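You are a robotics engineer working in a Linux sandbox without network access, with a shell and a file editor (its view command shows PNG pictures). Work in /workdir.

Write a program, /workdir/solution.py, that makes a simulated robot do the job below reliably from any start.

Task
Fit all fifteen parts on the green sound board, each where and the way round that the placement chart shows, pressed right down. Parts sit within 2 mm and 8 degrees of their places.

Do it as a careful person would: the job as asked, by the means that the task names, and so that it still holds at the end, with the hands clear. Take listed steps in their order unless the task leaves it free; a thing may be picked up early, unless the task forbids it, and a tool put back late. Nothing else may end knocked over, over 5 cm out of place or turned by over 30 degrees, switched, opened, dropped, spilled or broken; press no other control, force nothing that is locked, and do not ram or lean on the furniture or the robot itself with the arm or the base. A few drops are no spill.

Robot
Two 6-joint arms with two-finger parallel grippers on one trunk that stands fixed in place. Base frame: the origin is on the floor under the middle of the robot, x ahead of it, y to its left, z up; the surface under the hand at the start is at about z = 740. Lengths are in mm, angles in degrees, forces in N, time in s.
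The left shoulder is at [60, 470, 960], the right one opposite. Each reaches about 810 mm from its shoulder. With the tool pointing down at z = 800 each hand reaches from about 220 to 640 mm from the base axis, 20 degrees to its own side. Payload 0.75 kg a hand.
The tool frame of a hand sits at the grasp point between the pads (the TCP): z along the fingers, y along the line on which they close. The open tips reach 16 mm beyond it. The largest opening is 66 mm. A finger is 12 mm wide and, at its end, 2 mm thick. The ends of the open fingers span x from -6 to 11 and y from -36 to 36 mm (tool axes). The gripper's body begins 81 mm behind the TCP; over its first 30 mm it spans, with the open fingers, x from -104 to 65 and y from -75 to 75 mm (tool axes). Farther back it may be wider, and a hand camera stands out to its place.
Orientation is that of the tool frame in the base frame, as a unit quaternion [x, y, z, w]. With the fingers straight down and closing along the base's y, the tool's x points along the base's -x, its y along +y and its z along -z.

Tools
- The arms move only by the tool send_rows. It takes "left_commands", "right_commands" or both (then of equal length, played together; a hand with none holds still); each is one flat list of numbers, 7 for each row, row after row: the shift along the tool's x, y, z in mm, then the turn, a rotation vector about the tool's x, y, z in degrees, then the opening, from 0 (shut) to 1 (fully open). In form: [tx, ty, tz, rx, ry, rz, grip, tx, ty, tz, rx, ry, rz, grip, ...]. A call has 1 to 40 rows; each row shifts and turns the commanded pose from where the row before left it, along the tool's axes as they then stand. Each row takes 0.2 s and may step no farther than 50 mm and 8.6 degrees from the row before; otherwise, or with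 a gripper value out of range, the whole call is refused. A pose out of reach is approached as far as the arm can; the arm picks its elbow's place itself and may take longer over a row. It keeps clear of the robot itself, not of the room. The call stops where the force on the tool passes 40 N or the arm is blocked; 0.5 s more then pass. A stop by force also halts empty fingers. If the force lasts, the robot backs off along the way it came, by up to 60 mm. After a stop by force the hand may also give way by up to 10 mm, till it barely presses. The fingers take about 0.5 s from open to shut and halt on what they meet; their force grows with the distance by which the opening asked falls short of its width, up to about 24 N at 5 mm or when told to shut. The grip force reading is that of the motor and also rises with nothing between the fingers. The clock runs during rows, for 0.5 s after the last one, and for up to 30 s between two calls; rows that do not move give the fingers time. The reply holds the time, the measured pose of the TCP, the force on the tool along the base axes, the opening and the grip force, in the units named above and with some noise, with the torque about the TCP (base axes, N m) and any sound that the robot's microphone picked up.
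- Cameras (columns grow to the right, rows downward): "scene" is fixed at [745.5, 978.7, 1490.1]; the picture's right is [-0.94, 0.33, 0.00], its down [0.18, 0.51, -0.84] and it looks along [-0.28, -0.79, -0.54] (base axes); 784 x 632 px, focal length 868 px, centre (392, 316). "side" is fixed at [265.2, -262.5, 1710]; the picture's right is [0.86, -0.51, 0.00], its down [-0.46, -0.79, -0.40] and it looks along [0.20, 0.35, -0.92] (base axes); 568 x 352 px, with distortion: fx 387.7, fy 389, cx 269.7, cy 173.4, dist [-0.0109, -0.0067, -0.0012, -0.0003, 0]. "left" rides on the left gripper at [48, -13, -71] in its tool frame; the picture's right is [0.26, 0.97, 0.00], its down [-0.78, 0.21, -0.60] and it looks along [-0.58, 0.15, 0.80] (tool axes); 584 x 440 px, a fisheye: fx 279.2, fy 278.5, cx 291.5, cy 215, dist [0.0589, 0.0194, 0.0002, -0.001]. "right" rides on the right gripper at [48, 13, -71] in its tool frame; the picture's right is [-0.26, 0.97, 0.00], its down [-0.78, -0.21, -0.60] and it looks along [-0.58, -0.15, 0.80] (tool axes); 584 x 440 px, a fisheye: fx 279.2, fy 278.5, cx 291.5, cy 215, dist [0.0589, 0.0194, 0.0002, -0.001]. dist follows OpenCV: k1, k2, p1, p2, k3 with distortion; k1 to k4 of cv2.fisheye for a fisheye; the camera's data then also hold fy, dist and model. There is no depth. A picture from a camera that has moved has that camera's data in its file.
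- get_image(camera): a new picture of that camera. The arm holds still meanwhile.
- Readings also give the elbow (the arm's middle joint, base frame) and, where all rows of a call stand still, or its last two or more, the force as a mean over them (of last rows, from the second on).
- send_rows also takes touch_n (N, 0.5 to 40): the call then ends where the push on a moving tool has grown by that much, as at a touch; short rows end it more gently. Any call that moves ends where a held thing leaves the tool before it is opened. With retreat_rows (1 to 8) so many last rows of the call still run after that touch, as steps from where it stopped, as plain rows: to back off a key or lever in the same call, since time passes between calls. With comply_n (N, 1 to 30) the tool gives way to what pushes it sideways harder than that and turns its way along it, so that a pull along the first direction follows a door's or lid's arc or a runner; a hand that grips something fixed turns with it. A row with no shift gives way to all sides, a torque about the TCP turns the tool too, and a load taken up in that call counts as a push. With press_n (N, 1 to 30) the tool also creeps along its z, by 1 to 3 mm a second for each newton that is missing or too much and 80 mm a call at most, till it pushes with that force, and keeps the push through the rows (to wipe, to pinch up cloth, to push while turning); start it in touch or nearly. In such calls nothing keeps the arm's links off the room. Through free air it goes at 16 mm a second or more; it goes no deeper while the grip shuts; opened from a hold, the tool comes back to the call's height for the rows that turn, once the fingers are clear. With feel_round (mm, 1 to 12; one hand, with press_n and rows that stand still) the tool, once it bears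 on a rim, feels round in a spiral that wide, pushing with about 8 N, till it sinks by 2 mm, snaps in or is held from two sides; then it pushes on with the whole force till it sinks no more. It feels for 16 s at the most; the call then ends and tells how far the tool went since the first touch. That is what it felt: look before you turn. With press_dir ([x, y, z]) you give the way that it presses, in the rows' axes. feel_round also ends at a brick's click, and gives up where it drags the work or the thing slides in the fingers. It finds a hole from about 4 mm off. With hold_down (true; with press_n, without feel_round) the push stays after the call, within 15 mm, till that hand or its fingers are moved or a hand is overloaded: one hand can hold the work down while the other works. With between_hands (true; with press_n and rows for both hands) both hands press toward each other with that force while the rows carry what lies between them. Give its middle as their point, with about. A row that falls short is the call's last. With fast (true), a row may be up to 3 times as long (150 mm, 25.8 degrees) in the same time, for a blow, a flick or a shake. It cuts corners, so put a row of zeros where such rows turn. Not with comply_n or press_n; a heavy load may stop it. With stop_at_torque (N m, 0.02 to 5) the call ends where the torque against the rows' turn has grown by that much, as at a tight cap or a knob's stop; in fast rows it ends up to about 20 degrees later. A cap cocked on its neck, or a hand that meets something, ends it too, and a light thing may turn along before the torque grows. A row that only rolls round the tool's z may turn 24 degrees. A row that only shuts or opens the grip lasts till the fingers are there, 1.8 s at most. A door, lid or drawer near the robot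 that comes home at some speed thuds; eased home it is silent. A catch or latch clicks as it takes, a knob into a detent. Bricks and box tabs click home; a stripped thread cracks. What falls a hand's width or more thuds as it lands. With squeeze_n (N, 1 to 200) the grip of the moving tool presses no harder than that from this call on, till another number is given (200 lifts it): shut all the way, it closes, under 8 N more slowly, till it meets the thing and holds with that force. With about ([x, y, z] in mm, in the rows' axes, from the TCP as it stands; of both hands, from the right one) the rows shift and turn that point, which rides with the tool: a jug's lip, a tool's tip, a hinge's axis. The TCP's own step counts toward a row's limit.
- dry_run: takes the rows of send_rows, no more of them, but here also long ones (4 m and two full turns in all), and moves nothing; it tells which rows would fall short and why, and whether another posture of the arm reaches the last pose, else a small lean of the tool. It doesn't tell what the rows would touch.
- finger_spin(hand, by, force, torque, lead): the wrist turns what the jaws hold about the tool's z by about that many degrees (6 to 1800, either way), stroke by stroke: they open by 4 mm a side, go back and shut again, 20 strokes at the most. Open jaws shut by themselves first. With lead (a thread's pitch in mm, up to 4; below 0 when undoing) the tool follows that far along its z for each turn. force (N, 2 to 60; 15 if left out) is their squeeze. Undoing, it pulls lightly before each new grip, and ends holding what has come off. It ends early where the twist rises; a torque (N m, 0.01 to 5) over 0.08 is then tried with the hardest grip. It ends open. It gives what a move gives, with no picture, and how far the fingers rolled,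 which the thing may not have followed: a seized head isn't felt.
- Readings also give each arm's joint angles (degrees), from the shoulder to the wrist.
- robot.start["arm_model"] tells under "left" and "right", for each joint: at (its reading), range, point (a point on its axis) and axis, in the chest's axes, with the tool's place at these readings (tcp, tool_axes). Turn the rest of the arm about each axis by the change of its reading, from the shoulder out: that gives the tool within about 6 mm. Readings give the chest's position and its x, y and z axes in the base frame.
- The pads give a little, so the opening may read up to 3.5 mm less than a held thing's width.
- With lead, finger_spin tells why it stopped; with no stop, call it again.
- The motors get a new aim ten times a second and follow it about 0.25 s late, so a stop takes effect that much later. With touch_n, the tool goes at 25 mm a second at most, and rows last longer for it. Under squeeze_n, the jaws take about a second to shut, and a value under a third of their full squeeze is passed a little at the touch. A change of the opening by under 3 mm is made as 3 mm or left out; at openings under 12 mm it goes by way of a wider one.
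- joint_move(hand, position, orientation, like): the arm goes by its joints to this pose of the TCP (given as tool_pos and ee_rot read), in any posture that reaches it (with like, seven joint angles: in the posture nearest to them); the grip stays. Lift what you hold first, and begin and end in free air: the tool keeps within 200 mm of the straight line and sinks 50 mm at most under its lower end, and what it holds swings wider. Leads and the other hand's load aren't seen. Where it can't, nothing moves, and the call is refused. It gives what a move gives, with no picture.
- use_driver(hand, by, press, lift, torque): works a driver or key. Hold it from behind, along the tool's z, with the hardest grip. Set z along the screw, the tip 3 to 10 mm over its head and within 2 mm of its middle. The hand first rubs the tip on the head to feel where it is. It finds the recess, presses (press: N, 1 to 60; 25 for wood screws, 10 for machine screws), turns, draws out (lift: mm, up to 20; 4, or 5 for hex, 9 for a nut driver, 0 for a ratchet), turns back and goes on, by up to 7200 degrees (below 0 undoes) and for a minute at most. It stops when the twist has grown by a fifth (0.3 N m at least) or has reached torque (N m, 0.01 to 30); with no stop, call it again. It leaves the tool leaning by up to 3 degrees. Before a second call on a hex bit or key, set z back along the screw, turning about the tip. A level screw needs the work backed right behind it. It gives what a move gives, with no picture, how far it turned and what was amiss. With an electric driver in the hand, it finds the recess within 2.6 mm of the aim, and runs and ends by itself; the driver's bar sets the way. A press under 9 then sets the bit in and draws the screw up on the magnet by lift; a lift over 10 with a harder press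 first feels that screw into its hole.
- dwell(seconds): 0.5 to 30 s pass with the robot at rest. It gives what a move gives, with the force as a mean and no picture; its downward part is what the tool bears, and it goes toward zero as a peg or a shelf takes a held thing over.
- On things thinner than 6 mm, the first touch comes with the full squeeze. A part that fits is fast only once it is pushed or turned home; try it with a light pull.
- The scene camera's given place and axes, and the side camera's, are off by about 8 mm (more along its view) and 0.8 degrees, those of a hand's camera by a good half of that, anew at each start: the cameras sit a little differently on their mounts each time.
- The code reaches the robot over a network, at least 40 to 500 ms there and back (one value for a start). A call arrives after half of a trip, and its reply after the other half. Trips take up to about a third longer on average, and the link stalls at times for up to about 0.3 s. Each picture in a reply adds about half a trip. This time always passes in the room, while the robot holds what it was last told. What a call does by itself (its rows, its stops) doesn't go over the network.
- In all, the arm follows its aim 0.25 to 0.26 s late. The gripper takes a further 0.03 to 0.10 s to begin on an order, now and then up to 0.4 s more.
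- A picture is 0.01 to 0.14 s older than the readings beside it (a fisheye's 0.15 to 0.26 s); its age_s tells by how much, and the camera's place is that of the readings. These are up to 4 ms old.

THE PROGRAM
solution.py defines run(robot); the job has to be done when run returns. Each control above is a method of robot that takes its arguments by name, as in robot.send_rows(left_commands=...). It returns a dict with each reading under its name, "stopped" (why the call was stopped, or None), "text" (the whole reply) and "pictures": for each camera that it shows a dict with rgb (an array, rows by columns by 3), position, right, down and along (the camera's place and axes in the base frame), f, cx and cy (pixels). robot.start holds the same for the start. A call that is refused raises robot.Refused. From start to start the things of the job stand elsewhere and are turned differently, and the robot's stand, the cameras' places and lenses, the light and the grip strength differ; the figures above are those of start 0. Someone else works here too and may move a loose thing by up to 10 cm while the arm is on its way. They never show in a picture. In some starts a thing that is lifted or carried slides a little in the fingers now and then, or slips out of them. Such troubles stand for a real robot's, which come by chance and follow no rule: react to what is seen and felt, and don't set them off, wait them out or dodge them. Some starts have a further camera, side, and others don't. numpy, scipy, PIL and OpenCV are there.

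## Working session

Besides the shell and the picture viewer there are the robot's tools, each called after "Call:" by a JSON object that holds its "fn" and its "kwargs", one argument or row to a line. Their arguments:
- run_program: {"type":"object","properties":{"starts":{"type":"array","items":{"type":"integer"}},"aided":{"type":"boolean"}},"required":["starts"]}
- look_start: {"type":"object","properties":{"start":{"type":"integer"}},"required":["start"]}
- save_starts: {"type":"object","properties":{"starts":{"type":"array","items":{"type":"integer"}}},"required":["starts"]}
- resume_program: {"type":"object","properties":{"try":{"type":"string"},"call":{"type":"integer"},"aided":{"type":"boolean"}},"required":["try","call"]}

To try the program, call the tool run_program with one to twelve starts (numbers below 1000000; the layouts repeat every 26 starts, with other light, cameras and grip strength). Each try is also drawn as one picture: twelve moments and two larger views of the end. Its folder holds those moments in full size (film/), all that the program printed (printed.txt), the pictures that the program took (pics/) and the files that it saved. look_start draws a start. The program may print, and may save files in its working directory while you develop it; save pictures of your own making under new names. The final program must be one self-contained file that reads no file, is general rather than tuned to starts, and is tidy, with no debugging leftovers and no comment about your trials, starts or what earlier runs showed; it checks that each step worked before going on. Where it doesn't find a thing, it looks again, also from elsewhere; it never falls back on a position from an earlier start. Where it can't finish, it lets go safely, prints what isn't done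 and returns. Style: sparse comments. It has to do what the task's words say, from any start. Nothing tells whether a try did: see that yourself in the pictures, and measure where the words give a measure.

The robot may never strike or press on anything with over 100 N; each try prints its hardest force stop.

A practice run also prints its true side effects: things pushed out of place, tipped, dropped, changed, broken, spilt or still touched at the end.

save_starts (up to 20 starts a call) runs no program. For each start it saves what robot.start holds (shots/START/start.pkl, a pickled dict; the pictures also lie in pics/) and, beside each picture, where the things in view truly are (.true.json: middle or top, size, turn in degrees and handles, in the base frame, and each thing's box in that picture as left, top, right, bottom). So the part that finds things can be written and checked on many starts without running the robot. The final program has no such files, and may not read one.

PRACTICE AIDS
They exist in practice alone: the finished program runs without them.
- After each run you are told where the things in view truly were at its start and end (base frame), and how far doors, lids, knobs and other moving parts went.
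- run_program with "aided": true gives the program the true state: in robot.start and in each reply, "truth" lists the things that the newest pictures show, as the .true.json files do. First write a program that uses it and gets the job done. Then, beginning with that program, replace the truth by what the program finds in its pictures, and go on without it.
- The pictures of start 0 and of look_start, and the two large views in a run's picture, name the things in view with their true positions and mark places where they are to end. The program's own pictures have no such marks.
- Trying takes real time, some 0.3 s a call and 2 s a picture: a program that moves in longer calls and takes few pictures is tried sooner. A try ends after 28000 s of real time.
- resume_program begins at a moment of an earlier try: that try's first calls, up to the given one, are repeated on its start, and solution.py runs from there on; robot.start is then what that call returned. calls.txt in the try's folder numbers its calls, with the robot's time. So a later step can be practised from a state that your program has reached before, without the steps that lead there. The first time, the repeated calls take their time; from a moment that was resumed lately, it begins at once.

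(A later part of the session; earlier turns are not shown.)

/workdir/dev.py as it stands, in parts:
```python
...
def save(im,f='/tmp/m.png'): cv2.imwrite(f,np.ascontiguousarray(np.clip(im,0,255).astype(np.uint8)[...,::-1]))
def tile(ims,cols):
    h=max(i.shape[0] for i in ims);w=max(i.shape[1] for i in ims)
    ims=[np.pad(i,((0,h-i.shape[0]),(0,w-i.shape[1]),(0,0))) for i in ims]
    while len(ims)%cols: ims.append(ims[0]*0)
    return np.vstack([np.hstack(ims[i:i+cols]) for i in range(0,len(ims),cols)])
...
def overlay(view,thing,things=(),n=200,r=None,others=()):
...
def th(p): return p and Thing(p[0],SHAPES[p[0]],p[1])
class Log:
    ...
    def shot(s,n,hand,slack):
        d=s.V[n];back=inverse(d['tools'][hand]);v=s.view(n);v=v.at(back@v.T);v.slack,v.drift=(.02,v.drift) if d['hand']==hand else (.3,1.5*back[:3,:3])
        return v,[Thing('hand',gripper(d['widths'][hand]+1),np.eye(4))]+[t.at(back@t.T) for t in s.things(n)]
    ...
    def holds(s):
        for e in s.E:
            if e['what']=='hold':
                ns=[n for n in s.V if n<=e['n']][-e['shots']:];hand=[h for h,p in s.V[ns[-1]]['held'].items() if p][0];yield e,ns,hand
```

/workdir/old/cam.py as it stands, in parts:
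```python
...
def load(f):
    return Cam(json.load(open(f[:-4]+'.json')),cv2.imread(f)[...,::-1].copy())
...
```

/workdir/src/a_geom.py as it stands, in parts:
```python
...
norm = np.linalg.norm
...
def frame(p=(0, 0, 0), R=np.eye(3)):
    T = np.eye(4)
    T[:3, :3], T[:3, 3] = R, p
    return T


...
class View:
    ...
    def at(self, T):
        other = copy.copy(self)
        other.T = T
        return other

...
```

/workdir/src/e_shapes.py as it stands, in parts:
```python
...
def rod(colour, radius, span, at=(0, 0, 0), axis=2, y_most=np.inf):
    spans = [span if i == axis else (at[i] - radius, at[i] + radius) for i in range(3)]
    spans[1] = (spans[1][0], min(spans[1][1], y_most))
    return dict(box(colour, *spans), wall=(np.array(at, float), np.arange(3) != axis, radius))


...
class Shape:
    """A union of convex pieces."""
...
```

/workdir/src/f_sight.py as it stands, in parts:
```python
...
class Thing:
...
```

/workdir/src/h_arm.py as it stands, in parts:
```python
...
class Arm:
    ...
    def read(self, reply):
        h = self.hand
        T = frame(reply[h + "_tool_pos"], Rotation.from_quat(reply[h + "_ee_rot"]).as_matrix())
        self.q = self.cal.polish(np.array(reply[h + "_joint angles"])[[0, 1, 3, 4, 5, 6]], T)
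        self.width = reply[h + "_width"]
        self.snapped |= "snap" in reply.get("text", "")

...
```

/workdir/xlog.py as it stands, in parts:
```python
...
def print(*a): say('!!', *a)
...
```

```bash
cd /workdir; for s in 35 36 38 44 46 32; do echo == $s; grep -v 'survey\|heard\|lower\|pulled' runs/037_start$s/log.txt | cut -c1-210 | sed 's/^\[\([0-9]*\) [0-9]*m\]/\1/; s/array//'; done
```

```text
== 35
2 BZ1 via left cost 2.6 lean 45 open 24 at [-88. 256.  -4.] tilt 0 roll 164 yaw -41
25 BZ1 FIT right cost 0.3 lean 45 open 24 at [-260.    2.   -6.] tilt 90 roll -16 yaw 135
50 TRIAL BZ1 right az -12 yaw 4.0 tilt 2 err [-0.4  0.1  0.6]
75  push SNAP -0.4 -0.5 -0.4 0.1 0.1 0.1 0.7 0.9 1.2 (2)2.6 2.8 2.9 4.8 5.2 5.4 5.7 9.3 F 11.5 xy [-0. -0.] q2 50
76    after (([ 0. ,  0. , -0.7]), (5, 0.0))
88  show [ 1.8  0.5 -0.9 -1.4  8.8  0.6]
93 TRIAL BZ1 right az -9 yaw 0.0 tilt 1 err [-0.1  0.9 -0.5]
110  push SNAP 0.1 0.4 0.4 1.1 1.2 1.6 1.8 3.4 6.7 F 7.5 xy [-0.5 -0.9] q2 50
111    after (([ 0. ,  0. , -0.7]), (3, 0.0))
123  show [ 2.3  0.1  1.5  2.  18.3  0.1]
128 TRIAL BZ1 right az -23 yaw -6.0 tilt 1 err [-0.1  0.3 -1.3]
148  push SNAP -0.5 -0.4 -0.4 -0.1 -0.1 -0.1 -0.1 -0.1 (2)0.6 0.7 0.7 0.8 (4)2.9 3.8 6.8 F 8.5 xy [-0.7 -0.7] q2 55
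149    after (([ 0. ,  0. , -0.7]), (5, -1.0))
161  show [ 1.2  0.1  0.4  0.3 10.   4.4]
166 TRIAL BZ1 right az -21 yaw 2.0 tilt 0 err [-0.2  0.3 -0.7]
197  push SNAP -1.3 -1.3 -0.4 -0.6 0.3 0.4 0.4 0.8 0.8 (2)1.0 (4)0.8 (-2)3.5 3.5 3.6 3.5 3.6 3.8 4.1 4.2 7.1 F 13.5 xy [-0.9  0.1] q2 59
198    after (([-1. ,  1. ,  0.3]), (7, -1.0))
210  show [ 1.6  0.1 -0.5  1.1 12.2 -0.5]
215 TRIAL BZ1 right az 3 yaw -2.0 tilt 1 err [ 0.9 -0.2 -1.3]
233  push SNAP 0.3 0.5 0.5 0.8 0.8 0.9 0.9 0.9 (2)3.8 3.8 6.8 F 9.5 xy [-1.  -0.2] q2 68
234    after (([ 0. ,  0. , -0.7]), (2, 0.0))
246  show [-0.9  0.   0.7 -0.3 -6.9  1.7]
252 TRIAL BZ1 right az -12 yaw 0.0 tilt 3 err [-1.1  0.2 -0.1]
282  push SNAP 1.0 1.1 1.0 1.5 1.3 1.3 1.6 1.6 1.5 (2)1.5 (4)1.7 (-2)4.0 4.0 4.0 4.1 4.1 4.1 4.0 4.1 7.5 F 13.5 xy [ 0.  -0.2] q2 62
283    after (([ 0. ,  0. , -0.7]), (3, -1.0))
295  show [ 1.4  0.1 -0.1  1.3 11.2 -0.6]
300 TRIAL BZ1 right az -2 yaw -1.0 tilt 1 err [ 0.8  0.4 -0.7]
323  push SNAP -0.6 -0.5 -0.5 1.0 1.1 0.8 0.8 0.4 0.4 (2)2.2 2.2 2.2 2.1 (4)1.8 (-2)7.0 F 8.5 xy [-0.7  0.1] q2 62
324    after (([ 0. ,  0. , -0.7]), (3, -1.0))
326 stopped early
326 end; seated 1
== 36
2 BZ1 FIT right cost 0.1 lean 22 open 24 at [-129.    3.   -4.] tilt 0 roll 99 yaw 27
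21  show [  -0.3   -0.    -0.7   53.6   -0.6 -126.3]
26 TRIAL BZ1 right az 114 yaw 4.0 tilt 2 err [-0.1  0.6 -1.1]
44  push SNAP -0.5 -0.5 -0.5 -0.5 -0.4 -0.4 -0.2 1.0 1.1 1.1 1.1 (-2)1.3 (-4)5.8 6.9 F 8.5 xy [-0.9  0.5] q2 65
45    after (([ 0. , -1. , -0.7]), (2, 0.0))
55 TRIAL BZ1 right az 109 yaw 1.0 tilt 2 err [-0.1  0.2 -0.4]
107  push no -1.1 -4.3 -3.0 -2.4 -2.5 -1.7 -1.9 -2.0 -1.8 -0.5 0.1 0.1 (2)1.3 1.2 1.2 1.0 (4)2.0 2.0 1.9 1.9 (-2)1.9 (-4)1.7 (-6)1.4 (-8)-0.0 (-10)1.0 0.9 1.0 1.0 (6)1.1 1.1 1.1 (0)2.0 2.1 2.0 1.9 1.9 2.0 
108    after (([-1. ,  2. ,  2.3]), (12, -2.0))
120  show [ -0.5   0.3  -1.1  -0.5 -14.7  -0.9]
120 !! the buzzer cannot be fitted as it is held: laying it aside
141 BZ1 FIT left cost 0.5 lean 52 open 24 at [-130.    6.   -6.] tilt 90 roll -69 yaw 180
165  show [ 0.4  0.2 -0.1  6.9 -0.7 -9.5]
170 TRIAL BZ1 left az -74 yaw 4.0 tilt 1 err [-0.1 -0.1  0.5]
193  push SNAP 0.6 0.6 0.6 0.6 0.7 0.8 0.8 1.3 (2)1.4 (4)1.5 (-2)2.7 2.7 3.3 3.4 4.5 5.4 8.5 F 10.5 xy [-0.4 -0.1] q2 65
194    after (([ 0. ,  1. , -0.7]), (2, 1.0))
206  show [ 2.1  0.1 -0.1  1.2 12.1 -2.3]
206 !! the buzzer cannot be fitted as it is held: laying it aside
214 BZ1 FIT left cost 0.8 lean 27 open 24 at [-130.    5.   -5.] tilt 79 roll -77 yaw -180
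231  show [ 0.9 -0.2 -0.5  0.2 11.   0.9]
231 !! the buzzer cannot be fitted as it is held: laying it aside
247 BZ1 FIT left cost 0.8 lean 38 open 24 at [-134.    1.   -6.] tilt 90 roll -77 yaw 75
271 TRIAL BZ1 left az -75 yaw 4.0 tilt 1 err [-0.2 -0.4 -0.7]
292  push SNAP -0.5 -0.6 -0.4 -0.4 -0.4 -0.1 -0.0 1.1 1.2 (2)1.4 (4)1.3 (-2)1.8 1.8 4.3 7.2 F 9.5 xy [-0.6 -0.5] q2 62
293    after (([ 0. ,  1. , -0.7]), (5, 0.0))
305  show [ -1.7   0.    1.9  -1.9 -16.1   0.6]
310 TRIAL BZ1 left az -80 yaw -1.0 tilt 1 err [ 0.6  0.  -0. ]
330  push SNAP -0.1 -0.1 0.1 0.1 0.1 0.1 0.3 (2)0.3 (4)0.2 (-2)0.7 0.7 0.7 0.7 0.7 (6)0.8 (8)0.8 (10)0.5 (0)2.8 3.2 7.2 F 9.5 xy [-0.5 -0.8] q2 68
331    after (([ 0. ,  1. , -0.7]), (1, 0.0))
343  show [ -1.7   0.3   1.1  -2.  -14.7   1.8]
343 !! the buzzer cannot be fitted as it is held: laying it aside
354 stopped early
354 end; seated 0
== 38
2 L1 FIT right cost 1.3 lean 38 open 22 at [-130. -216.   -7.] tilt 90 roll -89 yaw -168
20  show [ 1.3 -0.5 -2.6 15.5  0.4 14.1]
20 !! the choke cannot be fitted as it is held: laying it aside
30 L1 FIT left cost 0.2 lean 52 open 22 at [-233.  -78.   -7.] tilt 90 roll -68 yaw 90
48  show [ 0.8 -0.2  0.8  6.8  2.6 -9.7]
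53 TRIAL L1 left az -78 yaw 3.0 tilt 1 err [-0.  -0.3 -0.2]
77  push SNAP -0.4 0.1 0.1 0.4 0.8 1.3 1.3 1.2 (2)1.2 (4)0.8 (-2)2.2 2.8 3.2 4.1 6.3 7.1 F 9.5 xy [-1.2  0.4] q2 55
78    after (([0., 1., 0.]), (5, 0.0))
90  show [ 2.  -0.2 -0.   0.7  9.8 -1.5]
95 TRIAL L1 left az -81 yaw 0.0 tilt 0 err [-0.3 -0.3 -1.1]
115  push SNAP 0.5 0.5 0.5 0.7 0.6 0.6 0.9 1.0 (2)2.0 1.9 1.9 2.2 (4)2.4 (-2)6.3 F 8.5 xy [-1. -0.] q2 61
116    after (([0., 1., 0.]), (1, -1.0))
128  show [ 1.6 -0.1  1.5  0.1 10.7 -0. ]
128 !! the choke cannot be fitted as it is held: laying it aside
144 L1 FIT left cost 0.2 lean 29 open 22 at [-211.   42.   -5.] tilt 67 roll -78 yaw 91
152 inspect [-212.   46.   -5.] ('choke', 'tilt 90 roll 101 yaw 91') (20431, 1678, 'choke', 3) [5.1, 4.2, 3.7]
152  confirm False [0. 0. 0. 0. 0. 0.] 2.7
152 L1 FIT left cost 0.4 lean 45 open 22 at [-211.   45.   -7.] tilt 90 roll 101 yaw 91
176 TRIAL L1 left az -79 yaw 4.0 tilt 1 err [ 0.4  0.8 -0. ]
199  push SNAP -1.4 -1.1 -0.3 -0.4 -0.3 0.4 0.4 0.4 0.6 (2)0.4 (4)0.3 (-2)1.5 2.8 3.9 5.9 7.3 F 8.5 xy [-0.1 -0.1] q2 55
200    after (([0., 1., 0.]), (3, 1.0))
212  show [-1.   0.   0.9 -3.1 -9.8 -1.6]
217 TRIAL L1 left az -84 yaw 0.0 tilt 2 err [-0.   0.3 -1.3]
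245  push SNAP -0.8 -0.7 0.1 0.2 0.3 0.6 0.6 0.9 (2)1.4 (4)1.4 (-2)2.6 2.6 2.7 2.7 (-4)3.0 3.1 3.1 3.1 3.1 3.2 3.2 6.3 F 13.5 xy [-0.9  0.2] q2 58
246    after (([0., 1., 0.]), (5, -1.0))
258  show [-0.7 -0.3  0.8 -2.7 -7.5 -1.6]
263 TRIAL L1 left az -93 yaw -6.0 tilt 1 err [ 0.7 -0.2 -0.6]
283  push SNAP -0.9 -0.9 -0.8 -0.8 -0.2 0.1 0.3 1.2 1.2 (2)1.8 1.8 2.2 2.2 (4)6.8 F 8.5 xy [-1.  -0.3] q2 62
284    after (([0., 1., 0.]), (4, 0.0))
296  show [ -1.9  -0.1   0.9   2.  -11.8   5.4]
296 !! the choke cannot be fitted as it is held: laying it aside
307 stopped early
307 end; seated 0
== 44
2 BZ1 FIT right cost 0.1 lean 22 open 24 at [-158.   31.   -4.] tilt 0 roll 117 yaw 17
21  show [ -0.9  -0.3  -0.1  33.    0.6 -76.5]
27 TRIAL BZ1 right az -12 yaw 4.0 tilt 2 err [-0.1 -0.6 -0.4]
71  push no -2.3 -4.1 -7.1 -5.6 -5.5 -4.3 -3.8 -2.3 0.4 0.4 0.4 (2)0.4 (4)0.1 (-2)0.1 (-4)0.3 (-6)0.4 (-8)0.4 (-10)-0.0 (6)0.7 0.7 0.9 1.0 (8)1.0 (10)1.1 (0)1.5 1.5 1.5 1.6 1.6 1.7 1.8 1.8 (1.2)1.8 1.8 (-1
72    after (([0. , 0. , 4.3]), (3, 0.0))
82 TRIAL BZ1 right az -14 yaw 0.0 tilt 3 err [0.1 0.2 0.4]
102  push SNAP -1.3 -0.2 -0.1 1.0 1.3 4.3 4.4 4.5 4.8 4.9 4.9 5.1 6.8 8.1 F 9.5 xy [-0.1 -0.1] q2 61
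103    after (([ 0. ,  0. , -0.7]), (1, 0.0))
120 TRIAL BZ1 right az -18 yaw -6.0 tilt 0 err [-0.6 -0.1 -0.5]
141  push SNAP -1.1 -1.0 -0.9 -0.1 -0.0 -0.0 0.0 0.0 (2)1.1 1.3 1.7 1.8 (4)6.7 F 8.5 xy [-0.6 -0.2] q2 62
142    after (([ 0. ,  0. , -0.7]), (2, 0.0))
154  show [ 0.6 -0.1  0.5  0.2  7.1  4.2]
159 TRIAL BZ1 right az -17 yaw 2.0 tilt 0 err [-0.2  0.1 -1. ]
206  push SNAP -2.1 -3.4 -9.5 -5.4 -5.5 -5.6 -7.3 -5.3 -5.1 (2)-0.4 -0.1 -0.1 -0.1 (4)0.0 (-2)0.7 0.7 0.8 0.8 (-4)1.2 (-6)1.1 (-8)-0.2 -0.2 (6)1.1 1.0 1.1 1.0 (8)1.0 (10)1.1 (0)1.1 1.1 1.2 1.6 1.7 3.3 3.3 
207    after (([ 0. ,  1. , -0.7]), (5, -1.0))
219 !! the buzzer cannot be fitted as it is held: laying it aside
231 BZ1 FIT right cost 0.2 lean 42 open 24 at [-156.   51.   -4.] tilt 12 roll 171 yaw 101
239 inspect [-151.   39.   -4.] ('buzzer', 'tilt 90 roll 12 yaw -78') (20503, 20503, 'buzzer', 3) [5.6, 3.9, 3.9]
239  confirm False [0. 0. 0. 0. 0. 0.] 2.5
239 BZ1 FIT right cost 0.2 lean 52 open 24 at [-152.   40.   -6.] tilt 90 roll 12 yaw -78
261 TRIAL BZ1 right az 15 yaw 4.0 tilt 0 err [ 0.3  0.3 -1.3]
284  push SNAP -0.7 -0.4 -0.4 -0.3 -0.3 -0.2 0.1 (2)0.5 (4)0.0 (-2)1.4 1.6 3.1 6.7 F 9.5 xy [-0.7 -0.7] q2 49
285    after (([ 0. , -1. , -0.7]), (4, 1.0))
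297  show [ 2.6  0.1  2.4  2.4 11.1 -4. ]
302 TRIAL BZ1 right az 12 yaw 0.0 tilt 0 err [ 0.4 -0.1  0.1]
321  push SNAP -0.4 -0.2 1.3 1.3 2.0 2.1 2.7 3.2 3.5 4.0 4.2 7.7 F 8.5 xy [-0.1 -0.7] q2 52
322    after (([ 0. ,  0. , -0.7]), (0, 0.0))
334  show [ 1.4 -0.1  0.6  1.2 10.2  0. ]
339 TRIAL BZ1 right az 1 yaw -5.0 tilt 1 err [-0.7 -0.3  0.2]
379  push SNAP -0.9 -0.0 0.4 0.3 0.3 0.4 0.3 0.4 (2)1.1 1.1 1.3 1.3 (4)1.8 (-2)2.1 (-4)2.1 (-6)1.9 (-8)1.9 (-10)2.0 (6)2.2 (8)2.0 (10)1.8 (0)3.3 3.2 3.4 3.3 3.3 3.3 3.3 3.3 (1.2)5.6 5.9 (-1.2)6.4 6.5 (2.4
380    after (([ 0. ,  0. , -0.7]), (5, 0.0))
383 !! the right arm stopped: stopped in row 4 (right hand): the force on the tool passed its limit at 40 N (the readings are from after the stop); the commanded pose is now the measured one: laying it as
396 stopped early
396 end; seated 0
== 46
2 C4 via left cost 2.1 lean 0 open 20 at [-151.  248.   -7.] tilt 90 roll 90 yaw 104
21 C4 FIT right cost 0.1 lean 52 open 20 at [-233.   89.   -7.] tilt 90 roll 90 yaw -75
30 inspect [-235.   96.   -7.] ('small cap', 'tilt 90 roll 84 yaw -75') (22265, 4799, 'small cap', 3) [5.2, 2.7, 5.8]
30  confirm False [0. 0. 0. 0. 0. 0.] 1.7
30 C4 FIT right cost 0.1 lean 52 open 21 at [-233.   90.   -8.] tilt 90 roll 84 yaw -75
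82  push no -0.7 -0.4 -0.1 -0.1 -0.0 0.1 0.1 (2)0.0 (4)0.1 (-2)-1.2 (-4)-1.1 F 8.5 xy [-1.6  0.9] q2 41
122  push SNAP -0.7 -0.4 0.2 0.2 0.7 0.7 0.9 1.3 1.9 2.4 2.5 2.5 (2)2.6 (4)2.8 (-2)2.7 (-4)2.8 (-6)2.7 (-8)2.8 (-10)2.8 (6)3.4 3.4 3.4 3.4 3.5 3.5 3.6 6.4 F 12.5 xy [-1.3 -0.2] q2 45
124 BZ1 FIT right cost 0.4 lean 38 open 24 at [118.   1.  -4.] tilt 0 roll 71 yaw -2
144  show [-1.2  0.5 -2.3  2.2 -1.9 -4.9]
186  push no -0.8 -1.0 -0.9 -0.9 -0.9 -0.9 -0.9 (2)-0.5 (4)-0.4 (-2)-0.1 (-4)-0.1 (-6)0.1 (-8)0.6 (-10)0.9 (6)0.7 (8)0.7 (10)0.3 (0)0.5 0.6 0.8 0.7 0.8 0.8 0.9 0.8 (1.2)0.8 0.8 (-1.2)0.7 0.8 (2.4)0.7 0.7 (
232  push no 0.7 1.1 1.1 1.1 1.1 1.3 1.2 1.2 (2)1.2 (4)1.3 (-2)1.3 (-4)1.6 (-6)1.6 (-8)1.7 (-10)1.7 (6)1.4 (8)1.5 (10)1.6 (0)1.6 1.6 1.6 1.7 1.7 1.8 1.8 1.8 (1.2)1.7 1.8 (-1.2)1.8 1.8 (2.4)1.8 1.8 (-2.4)1.
279  push no -0.4 0.3 0.7 0.8 0.8 0.8 0.8 0.8 0.9 (2)0.9 (4)0.8 (-2)1.1 (-4)1.8 1.9 2.0 2.3 (-6)2.2 (-8)2.1 (-10)2.2 (6)2.1 (8)2.4 (10)2.5 (0)2.5 2.6 3.0 3.2 3.3 4.0 4.0 4.0 4.0 (1.2)3.7 3.7 (-1.2)3.8 4.5
287 inspect [ -4. -34.   3.] ('buzzer', 'tilt 90 roll -12 yaw 9') (8736, 8736, 'buzzer', 3) [2.7, 1.5, 1.9]
287 BZ1 via right cost 2.8 lean 18 open 24 at [ -0. -37.   8.] tilt 90 roll -12 yaw 9
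313 BZ1 FIT right cost 0.2 lean 52 open 24 at [-232.   89.   -6.] tilt 90 roll -12 yaw -60
354  push SNAP -0.8 -0.4 -0.4 -0.4 -0.4 -0.3 -0.3 (2)0.6 1.1 2.8 6.3 F 9.5 xy [ 0.1 -1.3] q2 44
356 stopped early
356 end; seated 2
== 32
2 U2 FIT right cost 0.0 lean 22 open 33 at [  55. -218.    8.] tilt 0 roll 153 yaw -3
41  push SNAP -1.2 -1.1 0.4 0.5 0.6 2.2 2.8 3.2 6.4 F 7.5 xy [ 0.3 -0.2] q2 48
43 BZ1 FIT right cost 0.3 lean 26 open 24 at [-116.  216.   -8.] tilt 4 roll -88 yaw -169
52 inspect [-116.  216.   -8.] None None [-4.9]
52 !! the buzzer is no longer where it was
76 inspect [-173.  138.   -8.] ('buzzer', 'tilt 0 roll 73 yaw -75') (19809, 70, 'buzzer', 3) [4.5, 4.1, 3.4]
76 BZ1 FIT right cost 0.1 lean 22 open 24 at [-173.  137.   -4.] tilt 0 roll 73 yaw -75
94  show [ -0.5   0.4   0.2 -14.2   0.2  30.4]
116  push SNAP -0.1 0.8 1.0 1.5 1.8 3.4 3.5 4.0 4.2 7.3 F 8.5 xy [-0.9 -0.4] q2 54
118 T1 FIT right cost 0.6 lean 38 open 29 at [-137. -123.   -6.] tilt 90 roll -0 yaw 164
126 inspect [-137. -123.   -6.] None None [-3.5]
126 !! the transformer is no longer where it was
151 inspect [-195. -142.   -8.] ('transformer', 'tilt 90 roll -0 yaw 159') (28977, 11619, 'transformer', 3) [4.7, 2.5, 2.8]
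151 L1 FIT right cost 0.5 lean 45 open 20 at [  61. -301.   -7.] tilt 90 roll -89 yaw -160
173  show [ -0.4   0.4  -1.   11.2  -0.5 -11.4]
198  push no -1.4 -1.4 -1.4 -1.4 -1.4 -1.4 -1.4 (2)-0.6 -0.4 -0.3 0.5 0.6 (4)0.5 (-2)0.0 (-4)-1.0 F 8.5 xy [-0.8 -1. ] q2 47
220  push SNAP -1.2 -0.9 -0.3 -0.3 -0.4 -0.4 -0.4 -0.4 (2)0.0 (4)0.8 0.9 3.6 6.6 F 9.5 xy [-1.1  0.5] q2 50
222 J1 FIT right cost 0.6 lean 38 open 23 at [-192.  -75.   -9.] tilt 90 roll 90 yaw -7
260  push SNAP -0.4 -0.4 -0.3 -0.2 0.8 1.0 2.4 3.0 3.2 6.1 F 7.5 xy [-0.5 -0. ] q2 51
262 stopped early
262 end; seated 4
```

```bash
cd /workdir; python - <<'E'
import pickle
P=pickle.load(open('runs/036_start32/log.pkl','rb'))
for m in P['moves']:
    if 240<m[0]<256: print(m[0],m[3],m[4],m[5],(m[6] or '')[:30],m[7])
E
```

```text
241 [555.7, -51.7, 781.9] [5.7, 4.0, 14.9] 22.7  []
242 [555.2, -51.3, 776.4] [12.1, 11.4, 9.2] 22.7  ['heard: snap']
243 [555.1, -50.8, 776.1] [6.8, 8.1, 2.7] 22.7  []
245 [553.6, -51.0, 776.5] [17.1, 18.3, -12.1] 22.7  []
246 [552.2, -51.4, 777.0] [17.8, 18.9, -15.8] 22.9  []
247 [549.8, -51.5, 777.5] [20.5, 21.2, -18.7] 22.9  []
248 [547.8, -51.3, 777.8] [1.7, 1.6, -3.6] 22.9 stopped in row 4 (right hand): []
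249 [544.8, -51.6, 778.4] [-2.6, -1.9, 5.8] 23.0 stopped in row 5 (right hand): []
250 [544.8, -50.8, 779.4] [-3.7, -3.6, 4.5] 22.9  []
251 [544.8, -50.7, 779.2] [1.4, 1.7, 0.5] 30.9  ['heard: pop']
252 [542.8, -52.6, 794.1] [3.7, 5.0, -5.3] 30.9  []
253 [358.1, -466.6, 940.6] [6.2, 1.5, -0.3] 65.9  []
255 [627.4, -364.8, 911.6] [-8.9, -3.2, 0.1] 65.9  []
```

```bash
cd /workdir; export OMP_NUM_THREADS=1; python - <<'E'
exec(open('/workdir/dev.py').read())
for run,n0,n1 in (('037_start44',27,46),('037_start36',55,72),('037_start44',159,180)):
    P=pickle.load(open(f'runs/{run}/log.pkl','rb'))
    v=[v for v in P['views'] if v['n']<=n0][-1];h=v['hand'];print(run,v['q'],P['cal'][h][6:12],'lean',np.degrees(np.arccos(-v['tools'][h][2,2])))
    print(' '.join(f'{m[0]}:{m[3]}' for m in P['moves'] if n0<m[0]<n1))
E
sed -n 28,40p runs/037_start44/calls.txt | cut -c1-250
```

```text
037_start44 [  48.82   59.12   49.01  -22.21   62.42 -115.6 ] [ 0.    0.26  0.01 -0.74 -0.34  0.98] lean 23.253817052519697
28:[512.4, -54.0, 784.8] 29:[511.7, -54.5, 781.9] 30:[510.8, -55.7, 779.4] 31:[511.5, -54.4, 780.6] 32:[511.8, -54.5, 782.4] 33:[511.4, -54.2, 785.4] 34:[510.0, -54.1, 783.9] 35:[509.9, -54.1, 783.8] 36:[508.2, -53.6, 782.7] 37:[508.7, -54.1, 782.3] 38:[508.9, -53.6, 780.7] 39:[508.6, -53.9, 778.1] 40:[509.2, -53.2, 778.0] 41:[509.2, -53.1, 778.0] 42:[509.5, -53.3, 778.0] 43:[509.9, -53.4, 778.3] 44:[509.6, -53.3, 778.3] 45:[510.0, -53.0, 778.1]
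037_start36 [ 36.29  64.15  39.04  20.07  69.45 100.4 ] [-0.    0.28  0.07  4.35  2.21 -3.22] lean 24.00737904079719
56:[518.6, -53.7, 780.0] 57:[517.5, -54.5, 776.4] 58:[518.0, -54.2, 776.5] 59:[518.0, -54.2, 775.4] 60:[518.0, -54.2, 775.5] 61:[517.0, -55.2, 772.9] 62:[517.0, -55.2, 773.2] 63:[518.7, -53.7, 776.4] 64:[517.6, -54.7, 775.0] 65:[517.3, -55.0, 774.5] 66:[517.3, -55.1, 774.6] 67:[517.8, -57.2, 774.0] 68:[517.9, -57.2, 774.2] 69:[518.0, -57.1, 774.3] 70:[518.1, -57.1, 774.1] 71:[517.8, -57.0, 772.8]
037_start44 [  46.47   64.97   34.82  -13.06   74.23 -119.99] [ 0.    0.26  0.01 -0.74 -0.34  0.98] lean 14.879229307624007
160:[513.3, -53.1, 788.9] 161:[513.0, -51.9, 788.0] 162:[511.3, -54.4, 780.7] 163:[511.9, -53.8, 782.0] 164:[512.4, -53.2, 783.3] 165:[513.6, -52.6, 789.4] 166:[511.5, -54.5, 785.3] 167:[511.5, -54.4, 785.4] 168:[510.8, -53.7, 785.5] 169:[512.0, -52.3, 787.2] 170:[511.5, -53.1, 785.3] 171:[512.0, -52.8, 785.1] 172:[511.2, -53.5, 780.4] 173:[511.2, -53.3, 780.1] 174:[511.2, -53.3, 780.1] 175:[511.2, -53.3, 780.1] 176:[511.4, -53.3, 780.0] 177:[511.3, -51.9, 779.3] 178:[511.3, -52.0, 779.3] 179:[511.2, -52.2, 779.2]
28 78.6 s send_rows
29 80.0 s send_rows
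30 81.6 s send_rows
31 83.1 s send_rows
32 84.5 s send_rows
33 85.9 s send_rows
34 87.5 s send_rows
35 88.9 s send_rows
36 90.4 s send_rows
37 91.9 s send_rows
38 93.3 s send_rows
39 94.8 s send_rows
40 96.3 s send_rows
```

```bash
cd /workdir; export OMP_NUM_THREADS=1; cat > t_show.py <<'E'
exec(open('/workdir/dev.py').read())
L=Log(sys.argv[1]);want=list(map(int,sys.argv[2:]));ims=[]
for e,ns,hand in L.holds():
    if want and not any(abs(e['n']-w)<4 for w in want): continue
    shots=[L.shot(n,hand,0) for n in ns];b,a=th(e['before']),th(e['after']);print(e['n'],a.kind,ns)
    for v,things in shots:
        r=a.shape.radius+4
        d=a.centre-v.T[:3,3];d/=norm(d)
        ims.append(overlay(v,a,n=250,r=r)); ims.append(overlay(v,a.at(frame([999,0,0])) if 0 else Thing('',Shape(rod('mat',.01,.01)),frame(a.centre)),n=250,r=r))
save(tile(ims,6))
E
python t_show.py 037_start46 144 50 332; grep -n "show\|lower" runs/037_start46/log.txt | cut -c1-100
```

```text
144 buzzer [139, 141, 143]
330 buzzer [325, 327, 329]
2:[19 1m]  lower [-1.   0.7  0.4]
7:[70 4m]  lower [ 1.  -0.2  0.2]
11:[135 5m]  lower [-1.5 -0.3 -1.5]
12:[144 6m]  show [-1.2  0.5 -2.3  2.2 -1.9 -4.9]
14:[197 8m]  lower [-0.1  1.5 -0.6]
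19:[298 11m]  lower [-0.1  1.1  0.4]
```

View /tmp/m.png

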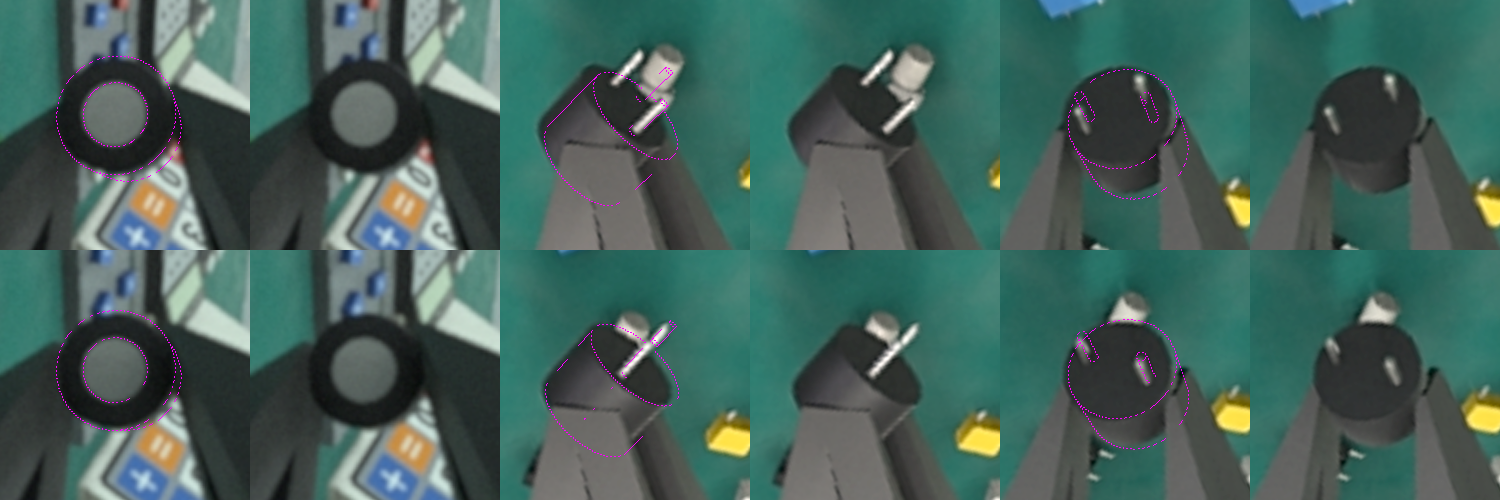

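```bash
cd /workdir; export OMP_NUM_THREADS=1; cat src/f_sight.py | sed -n 1,182p; cat t_roll.py | cut -c1-220
```

```text
# ---------------------------------------------------------------- fitting shapes to pictures

class Thing:
    def __init__(self, kind, shape, T):
        self.kind, self.shape, self.T = kind, shape, T

    @property
    def centre(self):
        return apply(self.T, self.shape.middle)

    @property
    def hull(self):
        return apply(self.T, self.shape.hull)

    def at(self, T):
        return Thing(self.kind, self.shape, T)

    def turned(self, R):
        """Turned in its own axes about the middle of its body."""
        middle = frame([0, 0, self.shape.high[2] / 2])
        return self.at(self.T @ middle @ frame(R=R) @ inverse(middle))

    def moved(self, x):
        """Shifted by x[:3] and turned about its centre by x[3:]."""
        return self.at(nudged(frame(self.centre), x) @ frame(-self.centre) @ self.T)


def likelihood(logs, usual, bright, hue):
    """Log likelihood of a colour, given log(rgb + 12)."""
    usual = np.array(usual, np.float32)
    d, along = logs - np.log(usual + 12), usual / (usual + 12)
    lit = d @ (along / (norm(along) + 1e-6))
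    off = (lit / (1.73 * bright)) ** 2 + (np.einsum("...i,...i", d, d) - lit ** 2) / hue ** 2
    return -3.5 * np.log1p(off / 4) - float(np.log(bright * hue * hue))


class Patch:
    """Part of a picture, resampled at the given points, with what is known to lie along each ray."""

    def __init__(self, view, points, things):
        self.eye, self.rays = view.T[:3, 3], points - view.T[:3, 3]
        self.rgb = view.sample(points) * view.gains
        self.valid, self.ridges = view.sample(points, view.free) > 0, view.sample(points, view.ridges)
        i, j = np.array(points.shape[:2]) // 2
        uv = view.project(points[i:i + 2, j:j + 2])
        self.area = abs(np.linalg.det([uv[1, 0] - uv[0, 0], uv[0, 1] - uv[0, 0]]))
        self.strides, self.view = np.array([points[i + 1, j], points[i, j + 1]]) - points[i, j], view
        self.depth = np.full(points.shape[:2], np.inf)
        self.behind = np.zeros(self.depth.shape, np.int16)
        sight = self.rays[i, j] / norm(self.rays[i, j])
        cone = np.arccos(np.clip((self.rays[::4, ::4] @ sight / norm(self.rays[::4, ::4], axis=-1)).min(), -1, 1))
        for thing in things:
            to = thing.centre - self.eye
            if np.arccos(to @ sight / norm(to) * .9999) > cone + .05 + 1.6 * thing.shape.radius / norm(to):
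                continue
            depth, facet = thing.shape.cast(thing.T, self.eye, self.rays)
            self.behind = np.where(depth < self.depth, facet // 8, self.behind)
            self.depth = np.minimum(depth, self.depth)

    def render(self, thing):
        depth, facet = thing.shape.cast(thing.T, self.eye, self.rays)
        return np.where(depth < self.depth + .01, facet, -1)

    def known(self):
        """How well what is known to be there explains each cell."""
        logs, best = np.log(self.rgb + 12), np.full(self.depth.shape, -99, np.float32)
        for index in np.unique(self.behind):
            name, own = list(COLOURS)[index], self.behind == index
            looks = [COLOURS[c] for c in (name, *MARKINGS.get(name, ()))]
            if name in MARKINGS and (own & self.valid).sum() > 400:
                looks.append((np.median(self.rgb[own & self.valid], 0), .2, .055))
            near = cv2.dilate(own.astype(np.uint8), np.ones((3, 3))) > 0
            best[near] = np.max([best[near]] + [likelihood(logs[near], *look) for look in looks], 0)
        return best

    def evidence(self):
        """For each colour, how much better it explains each cell than what is known to be there."""
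        logs = np.log(self.rgb + 12)
        fits = {name: likelihood(logs, *look) for name, look in COLOURS.items()}
        gain = np.array([np.maximum(fits[name], fits[SHEEN.get(name, name)] - .7) for name in COLOURS]) - self.known
        gain -= np.maximum(gain.max(0) - 6, 0)
        gain = np.maximum(gain, -5)
        metal, pad = map(list(COLOURS).index, ("metal", "pad"))
        gain[metal] = np.clip(36 * self.ridges - 12, -6, 16) * (self.behind != pad)
        return (gain * self.valid * self.area).astype(np.float32)

    def scores(self, shape, frames):
        depth, facet = shape.cast(frames, self.eye, self.rays)
        return (np.take_along_axis(self.evidence, facet // 8, 0) * (depth < self.depth + .01)).sum((1, 2))

    def palette(self, facets):
        """Paint for a rendering: each facet's colour as the picture shows it nearby."""
        pixel = self.area ** -.5
        paints = {}
        for f in np.unique(facets):
            pure = (blur((facets == f).astype(np.float32), pixel) ** 4 * self.valid)[..., None]
            total = blur(np.concatenate([self.rgb * pure, pure], -1), 2.5 * pixel) + 1e-4 * np.dstack(
                [self.rgb, np.ones_like(pure)])
            paints[f] = total[..., :3] / total[..., 3:]

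        def paint(facets):
            image = self.rgb.copy()
            for f, colour in paints.items():
                np.copyto(image, colour, where=(facets == f)[..., None])
            return blur(image, pixel)
        return paint


def facing(view, thing, things, margin=4, coarse=.7):
    """The patch across the line of sight that holds the thing."""
    eye, centre = view.T[:3, 3], thing.centre
    sight = centre - eye
    a = np.cross(sight, [.31, .52, .8])
    axes = np.array([a / norm(a), np.cross(sight, a) / norm(sight) / norm(a)])
    corners = apply(thing.T, thing.shape.corners) - eye
    flat = corners @ axes.T * (sight @ sight / (corners @ sight))[:, None]
    low, high = flat.min(0) - margin, flat.max(0) + margin
    step = max(coarse * norm(sight) / view.f[0], (high - low).max() / 170)
    return Patch(view, centre + grid(low[0], high[0], low[1], high[1], step)[..., :2] @ axes, things)


def rate(patches, things):
    return sum(patch.scores(things[0].shape, np.array([t.T for t in things])) for patch in patches)


def match(patch, thing):
    """The evidence for each pixel of the thing: about 4 where it is there, below 0 where it is not."""
    return rate([patch], [thing])[0] / (((patch.render(thing) >= 0) & patch.valid).sum() * patch.area + 20)


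def climb(vary, patches, spread, rounds=8):
    """The thing vary(x) whose colours show best, by a random search that narrows."""
    rng, mean, spread = np.random.default_rng(0), np.zeros(len(spread)), np.array(spread, float)
    for _ in range(rounds):
        tries = mean + np.vstack([0 * mean, rng.normal(size=(29, len(mean)))]) * spread
        best = tries[np.argsort(-rate(patches, [vary(x) for x in tries]))[:6]]
        spread, mean = .6 * spread + .4 * np.sqrt(((best - mean) ** 2).mean(0)), best.mean(0)
    return vary(mean)


def align(patches, vary, spread, steps, rounds=6):
    """The x for which the thing vary(x) lines up with the pictures' edges.

    Each picture may shift by its own slack and by a drift that all share; each patch keeps its shift.
    """
    n, slopes = len(steps), {}
    drift = np.vstack([np.zeros((n, 3))] + [np.linalg.pinv(p.strides).T @ p.view.drift for p in patches])
    spread = np.r_[spread, [p.view.slack / norm(stride) for p in patches for stride in p.strides]]
    prior = np.linalg.inv(np.diag(spread ** 2) + drift @ drift.T)
    x, steps = np.zeros(len(spread)), np.r_[steps, np.ones(2 * len(patches))]
    for turn_number in range(rounds):
        H, g = prior.copy(), -prior @ x
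        for k, patch in enumerate(patches):
            own = np.r_[:n, n + 2 * k, n + 2 * k + 1]

            def render(dx):
                thing = vary(x[:n] + dx)
                return patch.render(thing.at(shifted(thing.T, x[own[n:]] @ patch.strides)))
            facets, pixel = render(0), patch.area ** -.5
            paint = patch.palette(facets)
            drawn = paint(facets)
            if turn_number % 2 == 0:
                slopes[k] = [(render(d), render(-d)) for d in np.diag(steps[:n])]
            edges = np.array(np.gradient(drawn, axis=(0, 1)))
            J = np.concatenate([[(paint(a) - paint(b)) / (2 * s) for (a, b), s in zip(slopes[k], steps)], -edges])
            miss = blur(patch.rgb, .6 * pixel) - drawn
            contrast = blur((edges * edges).sum((0, 3)), pixel) * pixel ** 2
            weight = patch.valid * patch.area / (30 + contrast + .3 * blur((miss * miss).sum(-1), pixel))
            weighed = (J * weight[..., None]).reshape(n + 2, -1) * .25
            H[np.ix_(own, own)] += weighed @ J.reshape(n + 2, -1).T
            g[own] += weighed @ miss.ravel()
        step = np.clip(1.3 * np.linalg.solve(H, g), -3 * steps, 3 * steps)
        x = x + step
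        if abs(step / steps).max() < .08:
            break
    for patch, shift in zip(patches, x[n:].reshape(-1, 2)):
        patch.shift = shift @ patch.strides
    return x[:n]
exec(open('/workdir/dev.py').read())
D=pickle.load(open('/workdir/holds.pkl','rb'));Gs={}
def err(d,held):
    p=held.at(d['tool']@held.T);return wrap(2*(d['yaw']-heading(p.T[:3,0])))/2
def pin_scores(held,patches,rolls):
    out=[]
    pins=(pin_places(held.kind)[:,None]-Z*np.linspace(1,PIN-.5,8)[:,None]).reshape(-1,3)
    for p in patches:
        v=p.view;light=np.log(blur((v.rgb*v.gains).mean(2),.8)+15);ridge=light-blur(light,2.2)
        pts=np.array([apply(held.turned(rz(r)).T,pins) for r in rolls])
        vis=(held.shape.cast(held.T,p.eye,apply(held.T,pins)-p.eye)[0]>1-1.3/norm(held.centre-p.eye))
        sh=grid(-1,1,-1,1,.5)[...,:2].reshape(-1,2);ax=p.strides/norm(p.strides,axis=1,keepdims=True)
        S=np.array([(v.sample(pts+.5*s@ax,ridge.astype(np.float32))*vis).sum(1)-.1*s@s for s in sh])
        out.append(S.max(0))
    return np.array(out)
if __name__=='__main__':
  R=[]
  for d in D:
    if d['after'][0] not in ROUND: continue
    G=Gs.setdefault(d['run'],None) or Log(d['run']);Gs[d['run']]=G
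    shots=[G.shot(k,d['hand'],0) for k in d['ns']];held=th(d['after'])
    h2,patches=align_held(held,shots)
    rolls=np.arange(-20,20.1,1);S=pin_scores(h2,patches,rolls);r=rolls[S.sum(0).argmax()]
    h3=h2.turned(rz(r));h4,_=align_held(h3,shots)
    R.append([err(d,held),err(d,h2),err(d,h3),err(d,h4)])
    if abs(np.array(R[-1])).max()>2.2: print(d['run'][-2:],d['n'],held.kind,np.round(R[-1],1),rolls[S.argmax(1)],np.ptp(S,axis=1).round(1))
  print(len(R),np.sqrt((np.array(R)**2).mean(0)),np.median(abs(np.array(R)),0),(abs(np.array(R))>2.2).sum(0))
```

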